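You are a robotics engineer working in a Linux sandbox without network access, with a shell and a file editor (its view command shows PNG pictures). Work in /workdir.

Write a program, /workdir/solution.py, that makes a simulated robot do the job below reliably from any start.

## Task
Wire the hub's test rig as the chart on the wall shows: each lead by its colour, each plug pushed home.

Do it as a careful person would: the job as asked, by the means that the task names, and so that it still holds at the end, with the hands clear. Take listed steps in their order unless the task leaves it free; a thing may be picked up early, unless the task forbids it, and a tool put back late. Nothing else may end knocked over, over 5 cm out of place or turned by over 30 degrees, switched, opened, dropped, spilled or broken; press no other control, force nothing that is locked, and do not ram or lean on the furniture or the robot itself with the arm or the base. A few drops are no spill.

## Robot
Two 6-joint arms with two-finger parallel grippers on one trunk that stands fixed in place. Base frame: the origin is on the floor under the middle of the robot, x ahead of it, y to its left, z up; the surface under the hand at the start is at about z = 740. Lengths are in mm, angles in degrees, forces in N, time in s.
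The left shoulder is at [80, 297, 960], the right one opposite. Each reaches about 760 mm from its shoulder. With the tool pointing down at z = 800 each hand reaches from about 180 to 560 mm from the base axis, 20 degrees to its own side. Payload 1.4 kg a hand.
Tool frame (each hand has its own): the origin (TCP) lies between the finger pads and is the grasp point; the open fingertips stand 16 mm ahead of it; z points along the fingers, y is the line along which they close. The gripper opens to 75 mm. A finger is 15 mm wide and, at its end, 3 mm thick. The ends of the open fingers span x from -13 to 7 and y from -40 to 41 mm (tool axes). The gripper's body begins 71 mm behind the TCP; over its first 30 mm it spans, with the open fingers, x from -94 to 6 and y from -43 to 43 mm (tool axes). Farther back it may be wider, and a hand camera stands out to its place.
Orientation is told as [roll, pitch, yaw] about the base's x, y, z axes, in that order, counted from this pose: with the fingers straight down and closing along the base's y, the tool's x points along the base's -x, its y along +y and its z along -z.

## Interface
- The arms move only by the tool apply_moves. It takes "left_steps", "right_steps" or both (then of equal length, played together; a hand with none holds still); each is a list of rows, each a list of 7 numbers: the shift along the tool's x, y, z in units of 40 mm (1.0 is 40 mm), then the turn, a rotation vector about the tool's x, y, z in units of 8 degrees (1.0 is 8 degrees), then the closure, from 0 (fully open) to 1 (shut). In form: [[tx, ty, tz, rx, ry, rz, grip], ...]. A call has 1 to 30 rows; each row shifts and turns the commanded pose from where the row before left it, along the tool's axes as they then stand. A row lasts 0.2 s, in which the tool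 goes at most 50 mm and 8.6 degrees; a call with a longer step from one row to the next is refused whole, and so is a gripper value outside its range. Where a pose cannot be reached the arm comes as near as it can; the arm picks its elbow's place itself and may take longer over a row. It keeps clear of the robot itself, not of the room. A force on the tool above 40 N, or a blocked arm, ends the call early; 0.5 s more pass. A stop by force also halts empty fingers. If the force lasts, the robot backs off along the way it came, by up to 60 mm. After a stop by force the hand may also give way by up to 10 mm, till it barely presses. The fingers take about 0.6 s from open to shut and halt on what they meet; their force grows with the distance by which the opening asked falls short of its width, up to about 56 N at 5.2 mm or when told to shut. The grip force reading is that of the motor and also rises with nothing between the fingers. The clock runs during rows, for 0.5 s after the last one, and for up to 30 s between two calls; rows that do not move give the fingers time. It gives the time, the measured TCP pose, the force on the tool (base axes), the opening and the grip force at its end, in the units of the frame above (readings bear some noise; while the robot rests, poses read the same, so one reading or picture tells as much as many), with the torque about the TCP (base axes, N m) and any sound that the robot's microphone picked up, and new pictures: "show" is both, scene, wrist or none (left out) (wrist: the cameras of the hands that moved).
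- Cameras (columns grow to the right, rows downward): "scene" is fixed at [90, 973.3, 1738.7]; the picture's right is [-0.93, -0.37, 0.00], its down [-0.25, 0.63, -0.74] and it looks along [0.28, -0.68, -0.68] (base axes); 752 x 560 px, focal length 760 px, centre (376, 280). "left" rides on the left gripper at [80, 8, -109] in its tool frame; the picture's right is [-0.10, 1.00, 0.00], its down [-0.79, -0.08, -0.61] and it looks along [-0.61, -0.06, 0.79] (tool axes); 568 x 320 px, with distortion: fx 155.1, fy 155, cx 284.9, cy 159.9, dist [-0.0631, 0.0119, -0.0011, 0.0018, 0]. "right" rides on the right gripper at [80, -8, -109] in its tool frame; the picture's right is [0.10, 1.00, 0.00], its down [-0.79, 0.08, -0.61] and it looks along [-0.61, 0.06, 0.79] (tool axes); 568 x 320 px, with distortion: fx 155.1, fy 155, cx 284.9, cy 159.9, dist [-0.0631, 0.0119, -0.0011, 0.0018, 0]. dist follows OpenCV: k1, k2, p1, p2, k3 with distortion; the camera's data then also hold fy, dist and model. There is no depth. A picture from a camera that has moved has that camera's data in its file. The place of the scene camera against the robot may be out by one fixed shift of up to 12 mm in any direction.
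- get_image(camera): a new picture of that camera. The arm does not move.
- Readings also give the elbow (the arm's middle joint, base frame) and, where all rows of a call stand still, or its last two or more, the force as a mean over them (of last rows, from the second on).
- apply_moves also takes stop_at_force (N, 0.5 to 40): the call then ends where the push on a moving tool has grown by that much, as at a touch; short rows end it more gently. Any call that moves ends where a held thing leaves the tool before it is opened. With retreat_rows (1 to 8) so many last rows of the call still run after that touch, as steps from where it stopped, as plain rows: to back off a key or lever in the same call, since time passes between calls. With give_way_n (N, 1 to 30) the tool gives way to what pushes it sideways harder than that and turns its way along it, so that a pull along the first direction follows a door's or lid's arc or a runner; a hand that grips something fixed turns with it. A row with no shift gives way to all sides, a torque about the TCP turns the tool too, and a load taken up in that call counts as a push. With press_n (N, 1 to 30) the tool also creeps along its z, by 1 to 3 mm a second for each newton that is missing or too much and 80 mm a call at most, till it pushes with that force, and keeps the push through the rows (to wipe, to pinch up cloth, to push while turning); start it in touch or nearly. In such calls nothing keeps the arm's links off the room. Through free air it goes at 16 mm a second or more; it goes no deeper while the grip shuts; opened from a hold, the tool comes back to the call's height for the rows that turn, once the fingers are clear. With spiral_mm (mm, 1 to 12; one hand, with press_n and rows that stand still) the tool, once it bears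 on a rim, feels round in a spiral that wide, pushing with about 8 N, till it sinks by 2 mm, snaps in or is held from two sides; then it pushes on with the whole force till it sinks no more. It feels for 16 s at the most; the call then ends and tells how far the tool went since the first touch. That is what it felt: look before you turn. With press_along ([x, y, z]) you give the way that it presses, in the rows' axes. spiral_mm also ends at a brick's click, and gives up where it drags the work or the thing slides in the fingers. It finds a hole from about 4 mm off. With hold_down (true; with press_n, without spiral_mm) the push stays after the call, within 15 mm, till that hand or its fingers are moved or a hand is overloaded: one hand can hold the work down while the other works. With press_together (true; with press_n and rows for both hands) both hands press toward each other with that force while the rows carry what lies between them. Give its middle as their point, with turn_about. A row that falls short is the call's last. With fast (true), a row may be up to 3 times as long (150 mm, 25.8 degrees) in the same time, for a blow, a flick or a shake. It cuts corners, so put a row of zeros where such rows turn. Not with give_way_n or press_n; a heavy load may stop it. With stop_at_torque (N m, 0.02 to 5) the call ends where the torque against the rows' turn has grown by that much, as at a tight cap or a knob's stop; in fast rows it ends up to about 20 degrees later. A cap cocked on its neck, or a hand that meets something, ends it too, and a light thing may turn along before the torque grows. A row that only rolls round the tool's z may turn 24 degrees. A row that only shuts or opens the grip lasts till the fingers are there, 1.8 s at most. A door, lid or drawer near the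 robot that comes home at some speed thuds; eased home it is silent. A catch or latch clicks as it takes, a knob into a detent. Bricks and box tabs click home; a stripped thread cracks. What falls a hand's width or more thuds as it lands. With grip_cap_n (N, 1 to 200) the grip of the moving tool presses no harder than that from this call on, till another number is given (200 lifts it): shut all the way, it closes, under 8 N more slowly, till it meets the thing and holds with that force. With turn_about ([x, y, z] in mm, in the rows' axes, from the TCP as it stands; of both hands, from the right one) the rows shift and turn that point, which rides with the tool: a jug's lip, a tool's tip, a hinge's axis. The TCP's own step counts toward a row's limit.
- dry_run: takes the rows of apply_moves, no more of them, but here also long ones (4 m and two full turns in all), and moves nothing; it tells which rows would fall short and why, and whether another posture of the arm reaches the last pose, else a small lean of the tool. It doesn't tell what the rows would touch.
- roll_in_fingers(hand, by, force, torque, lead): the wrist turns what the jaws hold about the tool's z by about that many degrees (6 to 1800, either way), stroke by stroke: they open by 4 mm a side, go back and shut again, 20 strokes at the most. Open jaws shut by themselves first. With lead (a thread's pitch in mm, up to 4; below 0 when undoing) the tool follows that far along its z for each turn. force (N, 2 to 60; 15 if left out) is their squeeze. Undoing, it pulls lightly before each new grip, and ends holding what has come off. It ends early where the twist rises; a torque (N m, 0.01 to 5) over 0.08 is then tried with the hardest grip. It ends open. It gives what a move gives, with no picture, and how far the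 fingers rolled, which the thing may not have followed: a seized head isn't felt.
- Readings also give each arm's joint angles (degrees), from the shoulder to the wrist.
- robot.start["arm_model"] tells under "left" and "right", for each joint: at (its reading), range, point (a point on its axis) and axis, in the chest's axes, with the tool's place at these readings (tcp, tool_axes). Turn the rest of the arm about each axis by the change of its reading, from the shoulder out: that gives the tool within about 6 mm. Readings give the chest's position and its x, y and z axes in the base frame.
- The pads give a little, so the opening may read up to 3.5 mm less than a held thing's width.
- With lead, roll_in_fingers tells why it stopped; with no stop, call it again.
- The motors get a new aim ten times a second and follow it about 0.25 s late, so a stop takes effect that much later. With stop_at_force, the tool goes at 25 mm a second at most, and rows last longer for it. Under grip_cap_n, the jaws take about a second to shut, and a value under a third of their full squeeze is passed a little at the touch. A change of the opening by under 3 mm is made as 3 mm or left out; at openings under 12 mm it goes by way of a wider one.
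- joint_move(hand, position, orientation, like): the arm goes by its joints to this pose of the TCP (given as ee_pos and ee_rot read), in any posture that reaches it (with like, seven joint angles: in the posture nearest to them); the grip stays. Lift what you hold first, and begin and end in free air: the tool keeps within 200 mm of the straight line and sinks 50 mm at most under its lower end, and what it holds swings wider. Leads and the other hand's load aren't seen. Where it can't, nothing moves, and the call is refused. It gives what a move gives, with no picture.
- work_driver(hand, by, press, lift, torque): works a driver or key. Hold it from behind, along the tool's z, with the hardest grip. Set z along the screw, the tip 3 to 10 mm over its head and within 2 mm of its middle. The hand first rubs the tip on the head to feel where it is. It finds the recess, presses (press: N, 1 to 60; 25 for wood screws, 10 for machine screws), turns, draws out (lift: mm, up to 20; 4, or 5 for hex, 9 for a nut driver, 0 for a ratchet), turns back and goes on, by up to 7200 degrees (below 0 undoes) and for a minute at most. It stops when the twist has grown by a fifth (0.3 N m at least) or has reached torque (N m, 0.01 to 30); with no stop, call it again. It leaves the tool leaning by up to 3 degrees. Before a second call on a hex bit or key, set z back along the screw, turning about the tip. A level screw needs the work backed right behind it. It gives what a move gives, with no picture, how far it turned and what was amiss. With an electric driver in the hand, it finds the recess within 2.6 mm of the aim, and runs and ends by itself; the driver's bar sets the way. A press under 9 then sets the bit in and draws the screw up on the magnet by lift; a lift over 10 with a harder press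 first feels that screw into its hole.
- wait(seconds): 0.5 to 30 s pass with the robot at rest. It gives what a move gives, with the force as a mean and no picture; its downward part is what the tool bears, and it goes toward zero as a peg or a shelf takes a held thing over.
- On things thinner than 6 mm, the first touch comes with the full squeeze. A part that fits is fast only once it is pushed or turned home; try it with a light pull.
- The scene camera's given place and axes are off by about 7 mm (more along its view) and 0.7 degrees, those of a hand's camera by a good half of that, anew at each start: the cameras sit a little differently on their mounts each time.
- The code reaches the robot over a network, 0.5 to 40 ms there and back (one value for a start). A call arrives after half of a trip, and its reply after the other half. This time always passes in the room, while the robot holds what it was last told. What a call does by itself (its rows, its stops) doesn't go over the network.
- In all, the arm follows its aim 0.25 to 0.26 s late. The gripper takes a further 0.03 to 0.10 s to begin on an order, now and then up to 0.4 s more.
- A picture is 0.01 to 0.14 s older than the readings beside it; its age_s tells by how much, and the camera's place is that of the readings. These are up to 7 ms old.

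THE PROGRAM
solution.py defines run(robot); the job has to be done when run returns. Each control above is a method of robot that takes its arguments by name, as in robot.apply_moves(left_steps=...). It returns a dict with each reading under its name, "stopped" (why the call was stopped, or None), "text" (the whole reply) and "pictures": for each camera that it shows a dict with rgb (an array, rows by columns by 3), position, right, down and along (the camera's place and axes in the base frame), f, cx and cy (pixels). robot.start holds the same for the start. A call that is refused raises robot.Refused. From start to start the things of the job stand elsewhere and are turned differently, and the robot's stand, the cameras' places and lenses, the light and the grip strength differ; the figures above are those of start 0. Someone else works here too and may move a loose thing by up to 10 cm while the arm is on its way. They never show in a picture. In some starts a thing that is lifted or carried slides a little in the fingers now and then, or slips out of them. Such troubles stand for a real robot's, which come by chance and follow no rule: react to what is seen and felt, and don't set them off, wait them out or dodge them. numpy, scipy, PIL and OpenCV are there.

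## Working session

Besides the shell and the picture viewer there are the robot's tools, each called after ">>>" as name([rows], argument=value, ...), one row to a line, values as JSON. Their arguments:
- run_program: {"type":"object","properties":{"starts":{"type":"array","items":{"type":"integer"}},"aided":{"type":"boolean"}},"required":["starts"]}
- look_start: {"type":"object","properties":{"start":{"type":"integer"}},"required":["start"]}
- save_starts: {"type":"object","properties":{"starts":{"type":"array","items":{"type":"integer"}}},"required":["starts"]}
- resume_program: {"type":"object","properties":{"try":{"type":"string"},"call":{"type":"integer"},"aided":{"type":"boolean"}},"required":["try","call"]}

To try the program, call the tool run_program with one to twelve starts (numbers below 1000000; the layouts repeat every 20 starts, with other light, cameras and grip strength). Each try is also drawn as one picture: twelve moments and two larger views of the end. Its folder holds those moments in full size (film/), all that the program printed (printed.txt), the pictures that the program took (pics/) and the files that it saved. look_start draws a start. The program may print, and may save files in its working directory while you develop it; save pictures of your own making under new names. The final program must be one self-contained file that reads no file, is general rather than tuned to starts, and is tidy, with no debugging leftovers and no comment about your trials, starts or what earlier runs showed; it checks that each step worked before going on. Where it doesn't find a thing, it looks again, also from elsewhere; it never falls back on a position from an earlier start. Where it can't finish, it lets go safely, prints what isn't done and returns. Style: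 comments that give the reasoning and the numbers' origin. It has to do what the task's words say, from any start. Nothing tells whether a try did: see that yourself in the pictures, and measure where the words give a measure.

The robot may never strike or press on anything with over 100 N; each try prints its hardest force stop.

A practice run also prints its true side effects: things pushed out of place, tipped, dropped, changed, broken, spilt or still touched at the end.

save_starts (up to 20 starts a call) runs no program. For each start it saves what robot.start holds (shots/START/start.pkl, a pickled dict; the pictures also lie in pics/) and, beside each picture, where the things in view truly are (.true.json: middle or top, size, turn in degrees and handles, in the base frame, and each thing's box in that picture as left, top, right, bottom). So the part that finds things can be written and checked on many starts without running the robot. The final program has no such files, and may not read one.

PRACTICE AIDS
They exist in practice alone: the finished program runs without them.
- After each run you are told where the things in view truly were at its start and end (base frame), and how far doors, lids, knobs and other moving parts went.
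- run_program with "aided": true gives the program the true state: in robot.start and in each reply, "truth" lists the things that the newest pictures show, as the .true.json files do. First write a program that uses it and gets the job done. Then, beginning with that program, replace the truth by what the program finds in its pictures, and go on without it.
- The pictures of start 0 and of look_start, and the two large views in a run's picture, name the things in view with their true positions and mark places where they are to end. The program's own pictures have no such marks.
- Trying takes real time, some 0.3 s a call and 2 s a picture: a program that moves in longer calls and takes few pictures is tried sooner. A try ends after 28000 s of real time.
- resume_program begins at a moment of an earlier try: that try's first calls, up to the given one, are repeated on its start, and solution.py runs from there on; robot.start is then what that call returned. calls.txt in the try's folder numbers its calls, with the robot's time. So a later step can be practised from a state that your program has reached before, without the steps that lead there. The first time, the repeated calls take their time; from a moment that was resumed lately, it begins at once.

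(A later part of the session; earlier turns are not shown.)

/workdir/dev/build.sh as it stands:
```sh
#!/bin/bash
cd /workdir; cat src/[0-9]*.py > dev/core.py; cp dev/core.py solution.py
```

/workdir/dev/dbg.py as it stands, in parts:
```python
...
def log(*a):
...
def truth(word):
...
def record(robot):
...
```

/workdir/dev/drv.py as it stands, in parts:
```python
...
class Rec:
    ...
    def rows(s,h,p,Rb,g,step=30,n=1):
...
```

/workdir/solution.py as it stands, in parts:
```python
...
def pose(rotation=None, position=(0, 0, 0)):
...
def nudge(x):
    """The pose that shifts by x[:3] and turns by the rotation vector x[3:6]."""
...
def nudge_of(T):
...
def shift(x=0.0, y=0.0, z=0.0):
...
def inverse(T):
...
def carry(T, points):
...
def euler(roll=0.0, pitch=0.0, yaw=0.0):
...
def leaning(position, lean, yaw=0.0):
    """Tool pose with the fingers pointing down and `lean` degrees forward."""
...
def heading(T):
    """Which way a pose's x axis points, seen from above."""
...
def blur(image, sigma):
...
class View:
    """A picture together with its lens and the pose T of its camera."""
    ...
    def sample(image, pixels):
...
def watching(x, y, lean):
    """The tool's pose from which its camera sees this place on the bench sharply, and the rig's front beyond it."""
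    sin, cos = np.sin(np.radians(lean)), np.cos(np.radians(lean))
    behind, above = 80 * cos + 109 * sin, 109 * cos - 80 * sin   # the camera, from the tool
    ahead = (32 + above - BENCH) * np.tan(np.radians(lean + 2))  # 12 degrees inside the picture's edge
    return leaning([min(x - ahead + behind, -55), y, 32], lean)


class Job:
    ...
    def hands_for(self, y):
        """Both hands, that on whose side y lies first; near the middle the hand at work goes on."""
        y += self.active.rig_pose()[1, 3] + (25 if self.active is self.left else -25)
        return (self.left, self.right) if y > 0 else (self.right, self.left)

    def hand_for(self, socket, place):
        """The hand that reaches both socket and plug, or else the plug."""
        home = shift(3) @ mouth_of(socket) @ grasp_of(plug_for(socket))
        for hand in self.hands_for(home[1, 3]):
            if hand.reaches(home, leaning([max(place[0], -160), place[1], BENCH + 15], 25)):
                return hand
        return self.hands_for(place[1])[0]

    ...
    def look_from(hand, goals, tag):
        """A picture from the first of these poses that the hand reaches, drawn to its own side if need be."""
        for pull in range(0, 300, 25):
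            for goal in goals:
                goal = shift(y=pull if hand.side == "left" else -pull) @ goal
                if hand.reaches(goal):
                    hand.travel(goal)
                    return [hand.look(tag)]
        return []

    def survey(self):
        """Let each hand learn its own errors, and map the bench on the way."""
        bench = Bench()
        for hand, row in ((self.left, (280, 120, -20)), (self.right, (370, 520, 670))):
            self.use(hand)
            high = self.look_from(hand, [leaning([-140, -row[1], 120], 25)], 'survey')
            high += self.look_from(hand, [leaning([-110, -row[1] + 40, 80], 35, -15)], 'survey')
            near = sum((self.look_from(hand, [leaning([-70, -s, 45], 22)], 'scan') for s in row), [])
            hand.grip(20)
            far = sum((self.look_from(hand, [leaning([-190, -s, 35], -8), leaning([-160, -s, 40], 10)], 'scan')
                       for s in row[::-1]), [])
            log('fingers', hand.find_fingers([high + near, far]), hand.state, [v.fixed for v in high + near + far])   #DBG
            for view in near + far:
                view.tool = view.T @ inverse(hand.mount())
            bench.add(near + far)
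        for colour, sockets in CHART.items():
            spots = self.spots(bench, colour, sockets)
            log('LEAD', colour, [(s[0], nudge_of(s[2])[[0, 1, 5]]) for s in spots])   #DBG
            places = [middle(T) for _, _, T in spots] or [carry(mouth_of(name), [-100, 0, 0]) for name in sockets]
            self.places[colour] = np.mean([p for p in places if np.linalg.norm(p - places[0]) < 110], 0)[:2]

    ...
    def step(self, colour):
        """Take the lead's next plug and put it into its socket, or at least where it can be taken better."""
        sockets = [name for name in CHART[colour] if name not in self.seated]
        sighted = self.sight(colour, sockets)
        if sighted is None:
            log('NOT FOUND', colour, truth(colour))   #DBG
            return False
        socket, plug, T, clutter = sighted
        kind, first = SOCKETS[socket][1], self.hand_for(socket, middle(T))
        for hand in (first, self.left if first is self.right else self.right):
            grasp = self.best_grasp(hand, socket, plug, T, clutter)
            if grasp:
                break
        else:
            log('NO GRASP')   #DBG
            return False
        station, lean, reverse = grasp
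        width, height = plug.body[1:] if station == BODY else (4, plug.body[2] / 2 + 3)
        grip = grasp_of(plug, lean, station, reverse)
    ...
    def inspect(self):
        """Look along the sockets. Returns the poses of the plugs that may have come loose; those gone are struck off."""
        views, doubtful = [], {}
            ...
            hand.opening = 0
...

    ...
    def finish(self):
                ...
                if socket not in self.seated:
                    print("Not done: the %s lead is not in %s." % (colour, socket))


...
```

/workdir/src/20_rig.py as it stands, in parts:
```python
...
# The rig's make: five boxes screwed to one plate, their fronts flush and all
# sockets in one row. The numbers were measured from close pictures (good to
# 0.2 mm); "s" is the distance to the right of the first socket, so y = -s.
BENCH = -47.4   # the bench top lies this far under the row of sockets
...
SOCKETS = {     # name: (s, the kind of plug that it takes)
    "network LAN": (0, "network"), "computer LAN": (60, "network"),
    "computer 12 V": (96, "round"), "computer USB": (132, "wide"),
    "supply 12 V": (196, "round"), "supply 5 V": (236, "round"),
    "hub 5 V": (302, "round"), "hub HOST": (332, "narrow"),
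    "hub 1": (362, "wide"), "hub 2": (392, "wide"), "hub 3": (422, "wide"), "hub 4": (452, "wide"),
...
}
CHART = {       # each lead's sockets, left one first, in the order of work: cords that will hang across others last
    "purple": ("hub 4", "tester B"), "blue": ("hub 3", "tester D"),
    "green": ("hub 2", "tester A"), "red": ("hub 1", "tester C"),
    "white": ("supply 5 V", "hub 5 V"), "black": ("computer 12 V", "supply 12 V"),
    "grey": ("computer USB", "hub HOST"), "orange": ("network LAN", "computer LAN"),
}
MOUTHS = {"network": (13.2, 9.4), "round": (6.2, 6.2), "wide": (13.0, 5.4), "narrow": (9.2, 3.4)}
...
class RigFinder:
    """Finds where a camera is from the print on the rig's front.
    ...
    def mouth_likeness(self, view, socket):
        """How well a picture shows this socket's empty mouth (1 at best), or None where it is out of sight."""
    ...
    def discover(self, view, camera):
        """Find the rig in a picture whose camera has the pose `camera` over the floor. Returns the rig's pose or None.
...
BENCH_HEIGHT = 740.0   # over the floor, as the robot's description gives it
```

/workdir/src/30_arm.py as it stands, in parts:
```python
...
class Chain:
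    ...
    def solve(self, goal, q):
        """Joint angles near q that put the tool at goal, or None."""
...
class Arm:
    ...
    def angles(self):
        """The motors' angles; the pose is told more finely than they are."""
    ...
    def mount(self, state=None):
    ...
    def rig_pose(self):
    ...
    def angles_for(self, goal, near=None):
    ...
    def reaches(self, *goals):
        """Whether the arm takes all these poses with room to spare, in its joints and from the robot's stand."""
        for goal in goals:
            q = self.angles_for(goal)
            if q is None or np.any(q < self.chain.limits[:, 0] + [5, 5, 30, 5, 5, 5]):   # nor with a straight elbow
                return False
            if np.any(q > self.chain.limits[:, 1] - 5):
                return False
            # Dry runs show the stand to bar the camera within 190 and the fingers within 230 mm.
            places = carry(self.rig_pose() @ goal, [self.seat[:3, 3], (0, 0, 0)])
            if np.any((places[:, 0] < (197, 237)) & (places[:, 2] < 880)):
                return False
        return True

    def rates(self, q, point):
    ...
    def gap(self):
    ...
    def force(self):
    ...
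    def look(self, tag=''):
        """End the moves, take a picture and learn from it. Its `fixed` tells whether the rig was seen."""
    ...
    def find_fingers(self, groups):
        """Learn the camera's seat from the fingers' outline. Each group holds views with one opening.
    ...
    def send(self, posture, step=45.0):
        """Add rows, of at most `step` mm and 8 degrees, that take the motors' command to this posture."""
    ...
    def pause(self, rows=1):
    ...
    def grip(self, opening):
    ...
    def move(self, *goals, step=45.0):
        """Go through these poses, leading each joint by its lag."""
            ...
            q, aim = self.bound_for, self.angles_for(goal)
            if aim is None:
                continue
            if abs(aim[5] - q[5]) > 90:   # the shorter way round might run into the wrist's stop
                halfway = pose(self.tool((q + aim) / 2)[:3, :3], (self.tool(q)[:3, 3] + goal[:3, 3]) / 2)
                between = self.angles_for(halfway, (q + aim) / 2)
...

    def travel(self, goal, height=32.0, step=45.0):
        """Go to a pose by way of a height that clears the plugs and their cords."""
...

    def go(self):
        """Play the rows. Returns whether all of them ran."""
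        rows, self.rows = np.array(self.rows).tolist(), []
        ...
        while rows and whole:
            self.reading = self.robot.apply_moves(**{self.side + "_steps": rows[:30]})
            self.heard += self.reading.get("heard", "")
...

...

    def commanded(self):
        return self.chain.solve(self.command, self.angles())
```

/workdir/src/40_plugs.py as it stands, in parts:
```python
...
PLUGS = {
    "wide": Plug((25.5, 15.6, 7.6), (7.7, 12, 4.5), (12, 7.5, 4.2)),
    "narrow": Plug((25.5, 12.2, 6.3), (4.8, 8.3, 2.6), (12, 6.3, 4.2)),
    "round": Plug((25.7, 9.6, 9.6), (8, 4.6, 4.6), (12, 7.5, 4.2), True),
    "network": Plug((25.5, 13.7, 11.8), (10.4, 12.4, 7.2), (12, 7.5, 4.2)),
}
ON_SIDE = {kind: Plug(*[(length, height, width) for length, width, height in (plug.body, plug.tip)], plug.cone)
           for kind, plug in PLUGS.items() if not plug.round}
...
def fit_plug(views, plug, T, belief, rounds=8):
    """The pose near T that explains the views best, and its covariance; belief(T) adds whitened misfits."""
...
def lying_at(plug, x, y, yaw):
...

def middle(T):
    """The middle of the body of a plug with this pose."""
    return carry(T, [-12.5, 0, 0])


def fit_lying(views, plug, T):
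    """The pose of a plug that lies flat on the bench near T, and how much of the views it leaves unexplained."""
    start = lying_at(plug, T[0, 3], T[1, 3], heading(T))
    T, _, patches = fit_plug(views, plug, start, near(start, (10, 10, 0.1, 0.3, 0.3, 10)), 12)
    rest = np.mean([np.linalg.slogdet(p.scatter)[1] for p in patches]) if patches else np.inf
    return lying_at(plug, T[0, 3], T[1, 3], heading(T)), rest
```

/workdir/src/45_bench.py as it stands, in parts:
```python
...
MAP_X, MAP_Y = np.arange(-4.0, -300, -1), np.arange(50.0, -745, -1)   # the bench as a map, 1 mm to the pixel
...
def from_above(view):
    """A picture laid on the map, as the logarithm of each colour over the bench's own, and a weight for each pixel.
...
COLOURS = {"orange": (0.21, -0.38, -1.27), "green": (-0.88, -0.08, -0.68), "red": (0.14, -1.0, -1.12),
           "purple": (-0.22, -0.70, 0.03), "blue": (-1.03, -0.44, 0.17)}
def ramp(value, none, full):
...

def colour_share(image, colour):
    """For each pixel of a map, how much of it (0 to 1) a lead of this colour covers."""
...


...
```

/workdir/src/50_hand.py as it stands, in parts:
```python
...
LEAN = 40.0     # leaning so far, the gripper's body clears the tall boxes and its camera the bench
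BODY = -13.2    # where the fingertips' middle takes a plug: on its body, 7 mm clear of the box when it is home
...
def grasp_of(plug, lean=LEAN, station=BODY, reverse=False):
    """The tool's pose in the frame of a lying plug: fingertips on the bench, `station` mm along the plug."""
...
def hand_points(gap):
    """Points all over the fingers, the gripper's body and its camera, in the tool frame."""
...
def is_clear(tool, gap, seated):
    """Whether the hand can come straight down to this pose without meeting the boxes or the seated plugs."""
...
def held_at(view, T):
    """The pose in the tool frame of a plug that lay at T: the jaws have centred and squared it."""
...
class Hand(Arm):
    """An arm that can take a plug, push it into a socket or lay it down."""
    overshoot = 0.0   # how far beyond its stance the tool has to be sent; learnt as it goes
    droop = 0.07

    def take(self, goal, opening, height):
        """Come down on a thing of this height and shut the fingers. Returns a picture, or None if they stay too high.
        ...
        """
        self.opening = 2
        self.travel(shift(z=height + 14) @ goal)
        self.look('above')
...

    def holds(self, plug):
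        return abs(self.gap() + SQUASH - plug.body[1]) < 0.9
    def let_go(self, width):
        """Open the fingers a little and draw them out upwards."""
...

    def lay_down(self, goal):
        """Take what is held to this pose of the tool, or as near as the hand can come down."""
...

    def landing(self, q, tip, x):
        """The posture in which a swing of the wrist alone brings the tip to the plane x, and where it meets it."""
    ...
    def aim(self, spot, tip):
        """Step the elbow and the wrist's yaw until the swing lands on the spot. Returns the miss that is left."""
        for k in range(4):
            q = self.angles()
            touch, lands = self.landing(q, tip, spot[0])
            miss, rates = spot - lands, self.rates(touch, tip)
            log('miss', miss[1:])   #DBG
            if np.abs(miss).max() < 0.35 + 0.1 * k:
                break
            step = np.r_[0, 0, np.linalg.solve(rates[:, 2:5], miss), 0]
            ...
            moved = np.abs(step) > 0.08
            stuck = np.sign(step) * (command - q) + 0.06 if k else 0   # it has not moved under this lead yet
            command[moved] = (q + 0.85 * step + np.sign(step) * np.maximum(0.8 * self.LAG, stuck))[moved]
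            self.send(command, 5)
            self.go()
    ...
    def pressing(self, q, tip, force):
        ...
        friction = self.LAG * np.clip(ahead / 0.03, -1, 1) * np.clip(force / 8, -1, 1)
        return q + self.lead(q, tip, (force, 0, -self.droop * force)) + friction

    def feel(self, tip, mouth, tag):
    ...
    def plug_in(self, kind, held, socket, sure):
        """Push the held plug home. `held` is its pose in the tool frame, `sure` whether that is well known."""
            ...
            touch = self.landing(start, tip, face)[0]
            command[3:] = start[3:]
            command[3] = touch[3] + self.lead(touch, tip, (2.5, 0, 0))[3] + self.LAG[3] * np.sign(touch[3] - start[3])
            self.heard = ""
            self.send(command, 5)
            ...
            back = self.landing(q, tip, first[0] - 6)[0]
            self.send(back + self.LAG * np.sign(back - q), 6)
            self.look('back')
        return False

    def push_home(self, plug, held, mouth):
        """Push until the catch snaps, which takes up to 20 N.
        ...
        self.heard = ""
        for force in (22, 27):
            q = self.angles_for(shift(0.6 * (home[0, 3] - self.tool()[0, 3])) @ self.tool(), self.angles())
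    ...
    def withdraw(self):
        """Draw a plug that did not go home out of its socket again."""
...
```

View /workdir/dev/a.png

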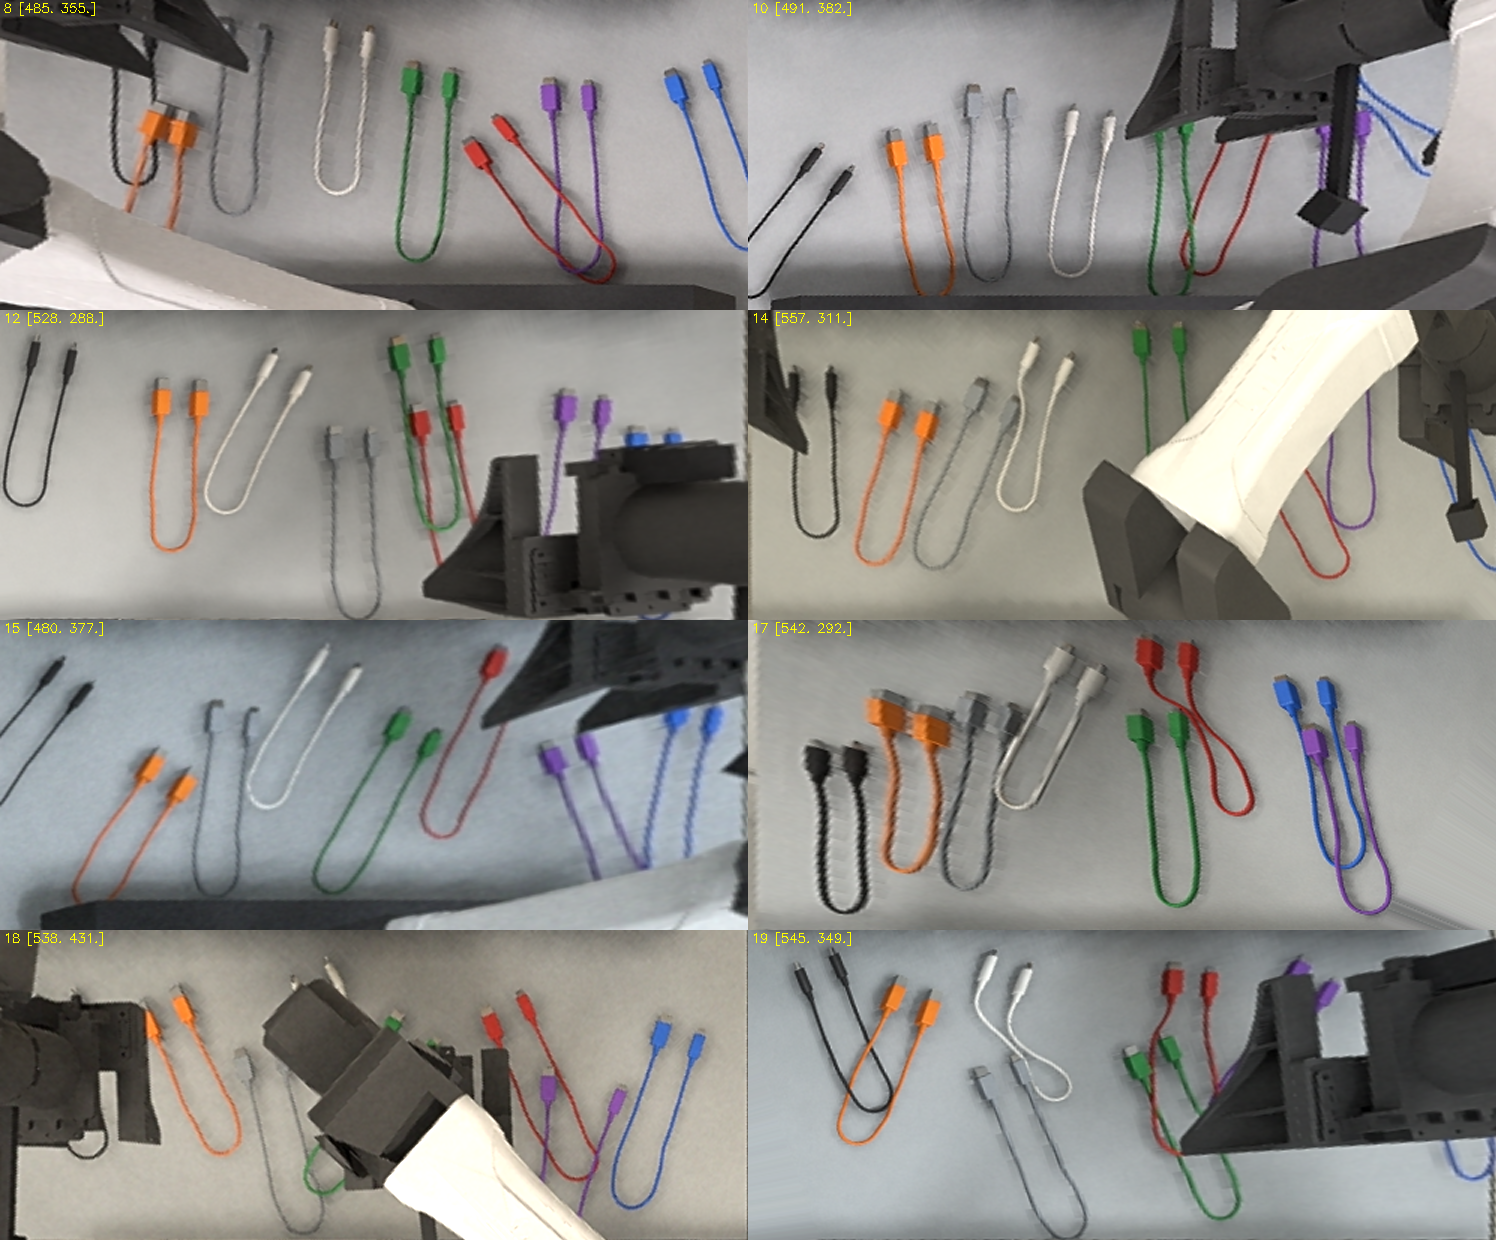

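```bash
cd /workdir; grep -H halt runs/018_start*/out.txt | sed 's/runs.018_start//;s/.out.txt//' | cut -c1-330 | grep -v "force on the tool\|was blocked" | head -20; grep -h halt runs/018_start*/out.txt | grep -c "force on the tool"; grep -h halt runs/018_start*/out.txt | grep -c "was blocked"; sed -n 1,12p runs/018_start2/calls.txt | cut -c1-200
```

```text
1:187 halt right (right hand out of reach, approached as far as the arm can: row 1 (row 1: the arm can't take that pose from this posture; short by 0.0 mm and 3.0 degrees))
2:18 halt left (left hand out of reach, approached as far as the arm can: row 2 (row 2: joint 4 at its end (1 is at the shoulder); short by 10.0 mm and 0.0 degrees))
2:24 halt right (right hand out of reach, approached as far as the arm can: row 3 (row 3: the arm would meet the other arm; short by 39.0 mm and 7.0 degrees))
2:35 halt right (right hand out of reach, approached as far as the arm can: row 4 (row 4: the arm would meet the other arm; short by 31.0 mm and 1.0 degrees) the right forearm leant on something, up to 7 N)
2:141 halt right (right hand out of reach, approached as far as the arm can: row 1 (row 1: the arm would meet the other arm; short by 4.0 mm and 0.0 degrees) the right forearm leant on something, up to 5 N)
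2:273 halt right (right hand out of reach, approached as far as the arm can: row 1 (row 1: the arm would meet the other arm; short by 19.0 mm and 0.0 degrees))
2:282 halt right (right hand out of reach, approached as far as the arm can: row 8 (row 8: the arm would meet the other arm; short by 7.0 mm and 7.0 degrees))
2:285 halt right (right hand out of reach, approached as far as the arm can: row 1 (row 1: the arm would meet the other arm; short by 5.0 mm and 2.0 degrees))
2:288 halt right (right hand out of reach, approached as far as the arm can: row 1 (row 1: the arm would meet the other arm; short by 7.0 mm and 5.0 degrees))
2:291 halt right (right hand out of reach, approached as far as the arm can: row 1 (row 1: the arm would meet the other arm; short by 8.0 mm and 4.0 degrees))
2:294 halt right (right hand out of reach, approached as far as the arm can: row 3 (row 3: the arm would meet the other arm; short by 12.0 mm and 3.0 degrees))
2:297 halt right (right hand out of reach, approached as far as the arm can: row 1 (row 1: the arm would meet the other arm; short by 9.0 mm and 3.0 degrees))
2:300 halt right (right hand out of reach, approached as far as the arm can: row 1 (row 1: the arm would meet the other arm; short by 23.0 mm and 7.0 degrees))
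2:308 halt right (right hand out of reach, approached as far as the arm can: row 7 (row 7: the arm would meet the other arm; short by 14.0 mm and 3.0 degrees))
2:311 halt right (right hand out of reach, approached as far as the arm can: row 1 (row 1: the arm would meet the other arm; short by 27.0 mm and 6.0 degrees))
2:320 halt right (right hand out of reach, approached as far as the arm can: row 8 (row 8: the arm would meet the other arm; short by 9.0 mm and 7.0 degrees))
2:323 halt right (right hand out of reach, approached as far as the arm can: row 2 (row 2: the arm would meet the other arm; short by 9.0 mm and 2.0 degrees))
2:326 halt right (right hand out of reach, approached as far as the arm can: row 1 (row 1: the arm would meet the other arm; short by 6.0 mm and 3.0 degrees))
2:329 halt right (right hand out of reach, approached as far as the arm can: row 1 (row 1: the arm would meet the other arm; short by 7.0 mm and 3.0 degrees))
2:332 halt right (right hand out of reach, approached as far as the arm can: row 1 (row 1: the arm would meet the other arm; short by 12.0 mm and 0.0 degrees))
11
6
1 3.8 s apply_moves
2 6.0 s apply_moves
3 6.0 s get_image
4 7.5 s apply_moves
5 7.6 s get_image
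6 9.2 s apply_moves
7 9.3 s get_image
8 10.7 s apply_moves
9 10.8 s get_image
10 12.2 s apply_moves
11 12.2 s get_image
12 14.7 s apply_moves
```

```bash
cd /workdir; mkdir -p old; cp -r src old/src018; python - <<'E'
import re
def sub(f,a,b,n=1):
    s=open(f).read(); assert s.count(a)>=1,(f,a); open(f,'w').write(s.replace(a,b) if n==0 else s.replace(a,b,n))

# ---- rig: order of work
sub('src/20_rig.py','''CHART = {       # each lead's sockets, left one first, in the order of work: cords that will hang across others last
    "purple": ("hub 4", "tester B"), "blue": ("hub 3", "tester D"),
    "green": ("hub 2", "tester A"), "red": ("hub 1", "tester C"),
    "white": ("supply 5 V", "hub 5 V"), "black": ("computer 12 V", "supply 12 V"),
    "grey": ("computer USB", "hub HOST"), "orange": ("network LAN", "computer LAN"),
}''','''# Each lead's sockets as the chart shows them, the left one first. The leads are done in this order: a wide
# span draws its cord close to the rig, which leaves the most room for the leads that wait behind it.
CHART = {
    "red": ("hub 1", "tester C"), "green": ("hub 2", "tester A"),
    "purple": ("hub 4", "tester B"), "blue": ("hub 3", "tester D"),
    "orange": ("network LAN", "computer LAN"), "grey": ("computer USB", "hub HOST"),
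    "white": ("supply 5 V", "hub 5 V"), "black": ("computer 12 V", "supply 12 V"),
}''')

# ---- arm
sub('src/30_arm.py','''        for goal in goals:
            q = self.angles_for(goal)
            if q is None or np.any(q < self.chain.limits[:, 0] + [5, 5, 30, 5, 5, 5]):   # nor with a straight elbow
                return False
            if np.any(q > self.chain.limits[:, 1] - 5):
                return False
            # Dry runs show the stand to bar the camera within 190 and the fingers within 230 mm.
            places = carry(self.rig_pose() @ goal, [self.seat[:3, 3], (0, 0, 0)])
            if np.any((places[:, 0] < (197, 237)) & (places[:, 2] < 880)):
                return False
        return True
''','''        for goal in goals:
            # Dry runs show the stand to bar the camera within 190 and the fingers within 230 mm.
            places = carry(self.rig_pose() @ goal, [self.seat[:3, 3], (0, 0, 0)])
            if np.any((places[:, 0] < (197, 237)) & (places[:, 2] < 880)):
                return False
            q = self.angles_for(goal)
            if q is None or np.any(q < self.chain.limits[:, 0] + [5, 5, 30, 5, 5, 5]):   # nor with a straight elbow
                return False
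            if np.any(q > self.chain.limits[:, 1] - 5):
                return False
        return True
''')
sub('src/30_arm.py','''            if aim is None:
                continue
''','''            if aim is None:
                continue
            aim = np.clip(aim, *(self.chain.limits + [4, -4]).T)
''')
sub('src/30_arm.py','''    def go(self):
        """Play the rows. Returns whether all of them ran."""''','''    def go(self, **options):
        """Play the rows. Returns whether all of them ran."""''')
sub('src/30_arm.py','''apply_moves(**{self.side + "_steps": rows[:30]})''','''apply_moves(**{self.side + "_steps": rows[:30]}, **options)''')
sub('src/30_arm.py','''    def commanded(self):
        return self.chain.solve(self.command, self.angles())
''','''    def commanded(self):
        q = self.chain.solve(self.command, self.angles())
        return self.angles() if q is None else q

    def strain(self):
        """How far the command leads the wrist's joints beyond their friction, as it must against a taut cord."""
        lead = self.commanded() - self.angles()
        return (lead - np.clip(lead, -self.LAG, self.LAG)) * [0, 0, 0, 1, 1, 1]
''')

# ---- bench
s=open('src/45_bench.py').read()
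a=s.index('def colour_share')
s=s[:a]+'''def colour_share(image, spread, colour):
    """For each pixel of a map, how much of it (0 to 1) a lead of this colour covers.

    `spread` is how far the three colours lay apart in the pictures. A cord
    that only one of them shows there fades in the map, but stays clear in that.
    """
    image = blur(image, 0.8)
    light, blueness = image.mean(2), image[..., 2] - image[..., 0]
    if colour in COLOURS:
        tint, wanted = (np.exp(c) / np.exp(c).mean(-1, keepdims=True) - 1 for c in (image, np.array(COLOURS[colour])))
        along = tint @ wanted / np.linalg.norm(wanted)
        likeness = along / (np.linalg.norm(tint, axis=2) + 1e-6)
        return ramp(along / np.linalg.norm(wanted), 0.15, 0.75) * ramp(likeness, 0.94, 0.975)
    neutral = ramp(image.std(2), 0.13, 0.07)
    if colour == "black":
        return ramp(light, -0.45, -1.0) * neutral
    if colour == "white":   # brighter and a little warmer than the bench
        return ramp(light, -0.1, 0.15) * ramp(blueness, -0.01, -0.035) * neutral
    # Grey is as bright as the bench, and only 4 % bluer. So are the bench's edge and the rig's plate.
    neutral = cv2.erode(ramp(spread, 0.075, 0.05), np.ones((5, 5))) * (MAP_Y < 15) * (MAP_X[:, None] < -16)
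    return ramp(blur(blueness, 1), 0.008, 0.032) * ramp(light, -0.9, -0.6) * neutral


# A "place" is how a thing lies on the bench: x, y and heading.

def place_of(T):
    return np.array([T[0, 3], T[1, 3], heading(T)])


def behind(place, distance):
    angle = np.radians(place[2])
    return place - distance * np.array([np.cos(angle), np.sin(angle), 0])


def grid(*axes):
    return np.array(list(itertools.product(*axes)), float)


def on_map(places, points):
    """For each place, the map's pixels of these points (x, y) of the thing."""
    x, y, angle = np.reshape(places, (-1, 3)).T[..., None]
    sin, cos = np.sin(np.radians(angle)), np.cos(np.radians(angle))
    along, across = np.transpose(points)
    return np.stack([MAP_Y[0] - y - sin * along - cos * across, MAP_X[0] - x - cos * along + sin * across], -1)


def mean_at(image, places, points):
    return View.sample(image, on_map(places, points)).mean(1)


def outline_score(share, plug, places):
    """How plug-like (1 at best) the map is at each place."""
    length, half = plug.body[0], plug.body[1] / 2
    front, rear = np.linspace(-2, -length / 2, 4), np.linspace(-length / 2, 2 - length, 4)
    across, cone = np.linspace(-1, 1, 5), -length - np.arange(2, 18, 3)
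    groups = [(grid(front, across * (half - 1.5)), True, 1.5), (grid(rear, across * (half - 1.5)), True, 1.5),
              (grid(cone, [-1, 1]), True, 1.5), (grid([4, 7, 10, 13], across * half), False, 1.5)]   # the metal tip
    for side in (1, -1):
        groups += [(grid(np.r_[front, rear], side * (half + np.array([4, 6]))), False, 0.7),
                   (grid(cone[1:4] - 1, side * np.array([6.5, 8])), False, 0.5)]
    return 1 - sum(weight * np.abs(coloured - mean_at(share, places, points)) for points, coloured, weight in groups) / 3


def spot_plugs(share, kinds):
    """Plug-like places on a map of one colour, best first, as (score, place)."""
    thick = blur(share, 4) * (MAP_X[:, None] > MAP_X[-25])
    peaks = np.argwhere((thick > 0.5) & (thick == cv2.dilate(thick, np.ones((9, 9)))))
    coarse = grid(np.arange(-10, 11, 2.5), np.arange(-10, 11, 2.5), np.arange(-180, 180, 10))
    coarse[:, :2] += 12.5 * np.c_[np.cos(np.radians(coarse[:, 2])), np.sin(np.radians(coarse[:, 2]))]
    fine = grid(*[np.linspace(-1, 1, 7)] * 3) * [2, 2, 7]
    spots = []
    for i, j in sorted(peaks, key=lambda p: -thick[p[0], p[1]])[:30]:
        for kind in kinds:
            best = np.array([MAP_X[i], MAP_Y[j], 0])
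            for offsets in (coarse, fine, fine / 2):
                scores = outline_score(share, PLUGS[kind], best + offsets)
                best = best + offsets[scores.argmax()]
            if behind(best, 45)[0] < -12:   # or its cord would run into the rig
                spots.append((scores.max(), best))
    kept = []
    for score, place in sorted(spots, key=lambda spot: -spot[0]):
        if all(apart(behind(place, 12.5), behind(other, 12.5)) > 10 for _, other in kept):
            kept.append((score, place))
    return kept


def apart(a, b):
    return np.hypot(a[0] - b[0], a[1] - b[1])


def trace(share, place):
    """The places of a plug's cord at 38, 44, 50... mm behind its shoulder, as far as the map shows it."""
    cord, bends = [behind(place, 38)], grid([0], [0], np.arange(-24, 25, 3))
    for k in range(17):
        shown = mean_at(share, cord[-1] + bends, grid([-5, -9, -13, -17], [0]))
        if k > 3 and shown.max() < 0.2:
            break
        cord.append(behind(cord[-1] + bends[np.argmax(shown - np.abs(bends[:, 2]) / 120)], 6))
    return cord


class Bench:
    """Pictures blended into one map, each counting most where it is sharpest."""

    def __init__(self):
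        self.total = np.zeros((len(MAP_X), len(MAP_Y), 4), np.float32)
        self.weight = np.zeros(self.total.shape[:2], np.float32)
        self.shares = {}

    def add(self, views):
        for view in views:
            image, weight = from_above(view)
            self.total += np.dstack([image, blur(image, 0.8).var(2)]) * weight[..., None]
            self.weight += weight
        self.shares = {}
        return self

    def share(self, colour):
        if colour not in self.shares:
            mean = self.total / (self.weight[..., None] + 1e-9)
            self.shares[colour] = colour_share(mean[..., :3], np.sqrt(mean[..., 3]), colour).astype(np.float32)
        return self.shares[colour]

    def clutter(self, plugs):
        """How much of each pixel leads cover, but for these plugs and their cords; unseen ones count as a third."""
        others = {colour: self.share(colour).copy() for colour in CHART}
        for loose in plugs:
            for colour, share in others.items():
                half = 10 if colour == loose.colour else loose.plug.body[1] / 2 + 1
                body = on_map(loose.place, [(10, half), (10, -half), (-27, -half), (-40, -3), (-40, 3), (-27, half)])
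                cv2.fillPoly(share, np.round(body).astype(np.int32), 0)
                cord = np.round(on_map(loose.cord, [(0, 0)])).astype(np.int32)
                cv2.polylines(share, [cord], False, 0, 11 if colour == loose.colour else 3)
        return np.where(self.weight < 1e-3, np.float32(0.3), np.max(list(others.values()), 0))


def bight(colour):
    """A map of how far (mm) each point lies within the bight that this lead makes once both its plugs are in.

    The cord starts 37 mm from the front and sinks 42 mm to the bench; the wider the span, the more pointed it lies.
    """
    (left, kind), (right, _) = (SOCKETS[name] for name in CHART[colour])
    half, cord = (right - left) / 2, 358 if kind == "wide" else 314   # the cords' lengths, measured on the maps
    across = np.abs(MAP_Y + left + half) / half
    depth = 37 + 0.95 * np.sqrt((cord / 2) ** 2 - half ** 2 - 42 ** 2) * (1 - across ** np.clip(200 / half, 1.7, 4))
    inside = ((-MAP_X[:, None] < depth) & (across <= 1)).astype(np.uint8)
    return cv2.distanceTransform(inside, cv2.DIST_L2, 5) - cv2.distanceTransform(1 - inside, cv2.DIST_L2, 5)


def intrusion(bights, plug, places):
    """How far (mm) a plug at each place, or the fingers that take it, would reach into these bights."""
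    beside = plug.body[1] / 2 + 12
    points = [(plug.tip[0], 0), (-13, beside), (-13, -beside), (-40, beside - 4), (-40, 4 - beside)]
    return View.sample(bights, on_map(places, points)).max(1)


'''
open('src/45_bench.py','w').write(s)

# ---- plugs
sub('src/40_plugs.py','''def middle(T):
    """The middle of the body of a plug with this pose."""
    return carry(T, [-12.5, 0, 0])


def fit_lying(views, plug, T):
    """The pose of a plug that lies flat on the bench near T, and how much of the views it leaves unexplained."""
    start = lying_at(plug, T[0, 3], T[1, 3], heading(T))
    T, _, patches = fit_plug(views, plug, start, near(start, (10, 10, 0.1, 0.3, 0.3, 10)), 12)
    rest = np.mean([np.linalg.slogdet(p.scatter)[1] for p in patches]) if patches else np.inf
    return lying_at(plug, T[0, 3], T[1, 3], heading(T)), rest
''','''def fit_lying(views, plug, place):
    """How much of the views a plug leaves unexplained that lies flat near this place, and its best place."""
    start = lying_at(plug, *place)
    T, _, patches = fit_plug(views, plug, start, near(start, (10, 10, 0.1, 0.3, 0.3, 10)), 12)
    return np.mean([np.linalg.slogdet(p.scatter)[1] for p in patches] or [99]), place_of(T)
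''')

# ---- hand
s=open('src/50_hand.py').read()
a=s.index('    def take(self'); b=s.index('    def holds(')
s=s[:a]+'''    def take(self, goal, opening, height, leeway=2.2, flatten=False):
        """Come down on a thing of this height and shut the fingers; they open only just above it, to part cords.

        Returns a picture, or None if they stay more than `leeway` too high.
        A twisted cord may hold a plug's tail up by 4 mm. To `flatten` that,
        the plug is first held lightly and so much higher, and pressed down.
        """
        self.opening = 2
        self.travel(shift(z=height + 14) @ goal)
        self.look('above')
        self.move(shift(z=height + 4) @ goal, step=12)
        self.grip(opening)
        stop = shift(z=4 * flatten) @ goal
        for depth in (1.0, 3.5):
            self.move(shift(z=-depth) @ stop, step=3.5)
            high = self.look('down').tool[2, 3] - stop[2, 3]
            log('down', nudge_of(inverse(goal) @ self.tool())[3:], self.tool()[:3, 3] - goal[:3, 3], self.force())   #DBG
            if high < 1.0:
                break
        if high > leeway:
            return None
        self.grip(0)
        if flatten:
            self.pause(4)
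            self.go(grip_cap_n=3)
            q = self.angles_for(goal)
            self.send(q + self.lead(q, [0, 0, 16], (0, 0, -10)), 15)
            self.pause(2)
            self.send(q + self.lead(q, [0, 0, 16], (0, 0, -1)), 45)
            self.go()
            self.pause(2)
            self.go(grip_cap_n=200)
        return self.look('shut')

'''+s[b:]
a=s.index('    def lay_down(self'); b=s.index('    def landing(')
s=s[:a]+'''    def lay_down(self, goal, low=False):
        """Take what is held to this pose of the tool, or as near as the hand can come down."""
        width = self.gap()
        goal = shift(z=max(0.5, BENCH - 1 - carry(goal, hand_points(width + 12))[:, 2].min())) @ goal
        self.travel(shift(z=12) @ goal, goal[2, 3] + 14 if low else 32, step=20 if low else 30)
        self.look('lay')
        self.move(goal, step=5)
        self.go()
        self.let_go(width + 4)

'''+s[b:]
s=s.replace('''        for k in range(4):
            q = self.angles()
            touch, lands''','''        for k in range(7):
            q = self.angles()
            touch, lands''')
s=s.replace('''            if np.abs(miss).max() < 0.35 + 0.1 * k:
''','''            if np.abs(miss).max() < 0.35 + 0.1 * k or k == 6:
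''')
s=s.replace('''            stuck = np.sign(step) * (command - q) + 0.06 if k else 0   # it has not moved under this lead yet
            command[moved] = (q + 0.85 * step + np.sign(step) * np.maximum(0.8 * self.LAG, stuck))[moved]
''','''            lead = np.sign(step) * np.maximum(0.8 * self.LAG, np.sign(step) * (command - q) + 0.06)   # it sticks under less
            if k == 0 or np.any(self.strain() * step < 0):
                lead = np.sign(step) * 0.8 * self.LAG + self.strain()
            command[moved] = (q + 0.85 * step + lead)[moved]
''')
s=s.replace('''        return q + self.lead(q, tip, (force, 0, -self.droop * force)) + friction
''','''        return q + self.lead(q, tip, (force, 0, -self.droop * force)) + friction + self.pull
''')
s=s.replace('''    droop = 0.07
''','''    pull = np.zeros(6)   # the strain of the held plug's cord on the joints
    droop = 0.07
''')
s=s.replace('''            command[3:] = start[3:]
            command[3] = touch[3] + self.lead(touch, tip, (2.5, 0, 0))[3] + self.LAG[3] * np.sign(touch[3] - start[3])
''','''            self.pull = self.strain()
            command[3:] = (touch + self.pull)[3:]
            command[3] += self.lead(touch, tip, (2.5, 0, 0))[3] + self.LAG[3] * np.sign(touch[3] - start[3])
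            log('pull', self.pull[3:])   #DBG
''')
s=s.replace('''            self.send(back + self.LAG * np.sign(back - q), 6)
''','''            self.send(back + self.pull + self.LAG * np.sign(back - q), 6)
''')
s=s.replace('''    def push_home(self, plug, held, mouth):''','''    def push_home(self, plug, held, mouth, forces=(22, 27)):''').replace("for force in (22, 27):","for force in forces:")
s=s.replace('''        self.opening = 2
        self.travel(''','''        self.opening, self.pull = 2, np.zeros(6)
        self.travel(''')
open('src/50_hand.py','w').write(s)
E
cat > src/60_job.py <<'E'
# ------------------------------------------------------- looking for the plugs

def mouth_of(socket):
    return shift(y=-SOCKETS[socket][0])


def plug_for(socket):
    return PLUGS[SOCKETS[socket][1]]


def postures(socket):
    """The models of this socket's plug: lying flat and, unless it is round, on its side."""
    kind = SOCKETS[socket][1]
    return [PLUGS[kind]] + ([ON_SIDE[kind]] if kind in ON_SIDE else [])


def watching(x, y, lean):
    """The tool's pose from which its camera sees this place on the bench sharply, and the rig's front beyond it."""
    sin, cos = np.sin(np.radians(lean)), np.cos(np.radians(lean))
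    back, above = 80 * cos + 109 * sin, 109 * cos - 80 * sin     # the camera, from the tool
    ahead = (32 + above - BENCH) * np.tan(np.radians(lean + 2))  # 12 degrees inside the picture's edge
    return leaning([min(x - ahead + back, -55), y, 32], lean)


class Loose:
    """A plug on the bench, taken to be the one for this socket. `rest` is how much of the views speaks against it."""

    def __init__(self, colour, socket, place, views, bench):
        self.colour, self.socket, self.bench = colour, socket, bench
        fits = [(*fit_lying(views, plug, place), plug) for plug in postures(socket)]
        self.rest, self.place, self.plug = min(fits, key=lambda fit: fit[0] + 0.2 * (fit[2] is not plug_for(socket)))
        self.cord = trace(bench.share(colour), self.place)


class Scout:
    """The two hands, which take turns, and what their cameras find."""

    def __init__(self, robot):
        self.robot, self.finder = robot, RigFinder()
        self.left, self.right = (Hand(robot, side, self.finder, np.eye(4)) for side in ("left", "right"))
        self.active = self.right
        self.seated = set()
        self.expected = {}   # for each lead: the places where its loose plugs should be
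        self.phantoms = []   # where a plug seemed to lie, but none was felt

    def empty_sockets(self, colour):
        return [name for name in CHART[colour] if name not in self.seated]

    def park(self, hand):
        side = 1 if hand is self.left else -1
        for height in (70, 32, 110):
            here = hand.tool(hand.bound_for)
            if here[2, 3] < 100:   # the elbow can't fold enough to rise straight from the bench's front edge
                hand.travel(leaning([-110, here[1, 3], height], 20))
            hand.move(inverse(hand.rig_pose()) @ leaning([300, side * 480, 1000], 10, side * 30))
            if hand.go():
                break

    def use(self, hand):
        if hand is not self.active:
            self.park(self.active)
            self.active = hand
        return hand

    def hands_for(self, y):
        """Both hands, that on whose side y lies first; near the middle the hand at work goes on."""
        y += self.active.rig_pose()[1, 3] + (25 if self.active is self.left else -25)
        return (self.left, self.right) if y > 0 else (self.right, self.left)

    def hand_for(self, socket, place):
        """The hand that reaches both socket and plug, or else the plug."""
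        home = shift(3) @ mouth_of(socket) @ grasp_of(plug_for(socket))
        for hand in self.hands_for(home[1, 3]):
            if hand.reaches(home, leaning([max(place[0], -160), place[1], BENCH + 15], 25)):
                return hand
        return self.hands_for(place[1])[0]

    def find_rig(self):
        picture = self.robot.start["pictures"]["scene"]
        for _ in range(3):
            scene = View(picture)
            rig = self.finder.discover(scene, scene.told)
            if rig is not None:
                self.left.rig = self.right.rig = shift(rig[0, 3], rig[1, 3], BENCH_HEIGHT - BENCH)
                return True
            self.park(self.left)   # the arms may hide it
            self.park(self.right)
            picture = self.robot.get_image(camera="scene")["pictures"]["scene"]
        return False

    @staticmethod
    def look_from(hand, goals, tag):
        """A picture from the first of these poses that the hand reaches, drawn to its own side if need be."""
        for pull in range(0, 300, 25):
            for goal in goals:
                goal = shift(y=pull if hand.side == "left" else -pull) @ goal
                if hand.reaches(goal):
                    hand.travel(goal)
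                    return [hand.look(tag)]
        return []

    def survey(self):
        """Let each hand learn its own errors, and map the bench on the way."""
        bench = Bench()
        for hand, row in ((self.left, (280, 120, -20)), (self.right, (370, 520, 670))):
            self.use(hand)
            high = self.look_from(hand, [leaning([-140, -row[1], 120], 25)], 'survey')
            high += self.look_from(hand, [leaning([-110, -row[1] + 40, 80], 35, -15)], 'survey')
            near = sum((self.look_from(hand, [leaning([-70, -s, 45], 22)], 'scan') for s in row), [])
            hand.grip(20)
            far = sum((self.look_from(hand, [leaning([-190, -s, 35], -8), leaning([-160, -s, 40], 10)], 'scan')
                       for s in row[::-1]), [])
            hand.find_fingers([high + near, far])
            log('fingers', hand.state, [v.fixed for v in high + near + far])   #DBG
            for view in near + far:
                view.tool = view.T @ inverse(hand.mount())
            bench.add(near + far)
        for colour, sockets in CHART.items():
            self.expected[colour] = [np.array([-100.0, mouth_of(name)[1, 3], 0]) for name in sockets]
            self.expected[colour] = self.spots(bench, colour) or self.expected[colour]

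    def spots(self, bench, colour):
        """The most plug-like places of this colour, one for each empty socket at most."""
        sockets, rated = self.empty_sockets(colour), []
        # A plug on its side looks round.
        for score, place in spot_plugs(bench.share(colour), {SOCKETS[name][1] for name in sockets} | {"round"}):
            score -= 0.15 * sum(apart(place, phantom) < 8 for phantom in self.phantoms)
            score -= max(0, min(apart(place, there) for there in self.expected[colour]) - 150) / 800
            rated.append((score, place))
        rated.sort(key=lambda spot: -spot[0])
        log('spots', colour, [(s[0], s[1].round()) for s in rated[:4]])   #DBG
        return [place for score, place in rated if score > (0.45 if colour == "grey" else 0.58)][:len(sockets)]

    def hover(self, hand, x, y, sides=(40, -40), tag='hover'):
        self.use(hand).opening = 10
        sides = sorted(sides, key=lambda side: abs(y + side - hand.tool()[1, 3]))
        return sum((self.look_from(hand, [watching(x, y + side, lean) for lean in (25, 10, -5)], tag)
                    for side in sides), [])

    def search(self, bench, colour, x, y):
        """Look farther and farther round the point where a plug was expected."""
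        row = sorted(range(20, -700, -135), key=lambda there: abs(there - y))
        for points in ([(x - 70, y)], [(-40, y + 110), (-40, y - 110), (-160, y - 110), (-160, y + 110)],
                       [(x, y) for y in sorted(row[2:]) for x in (-60, -200)]):
            for x, y in points:
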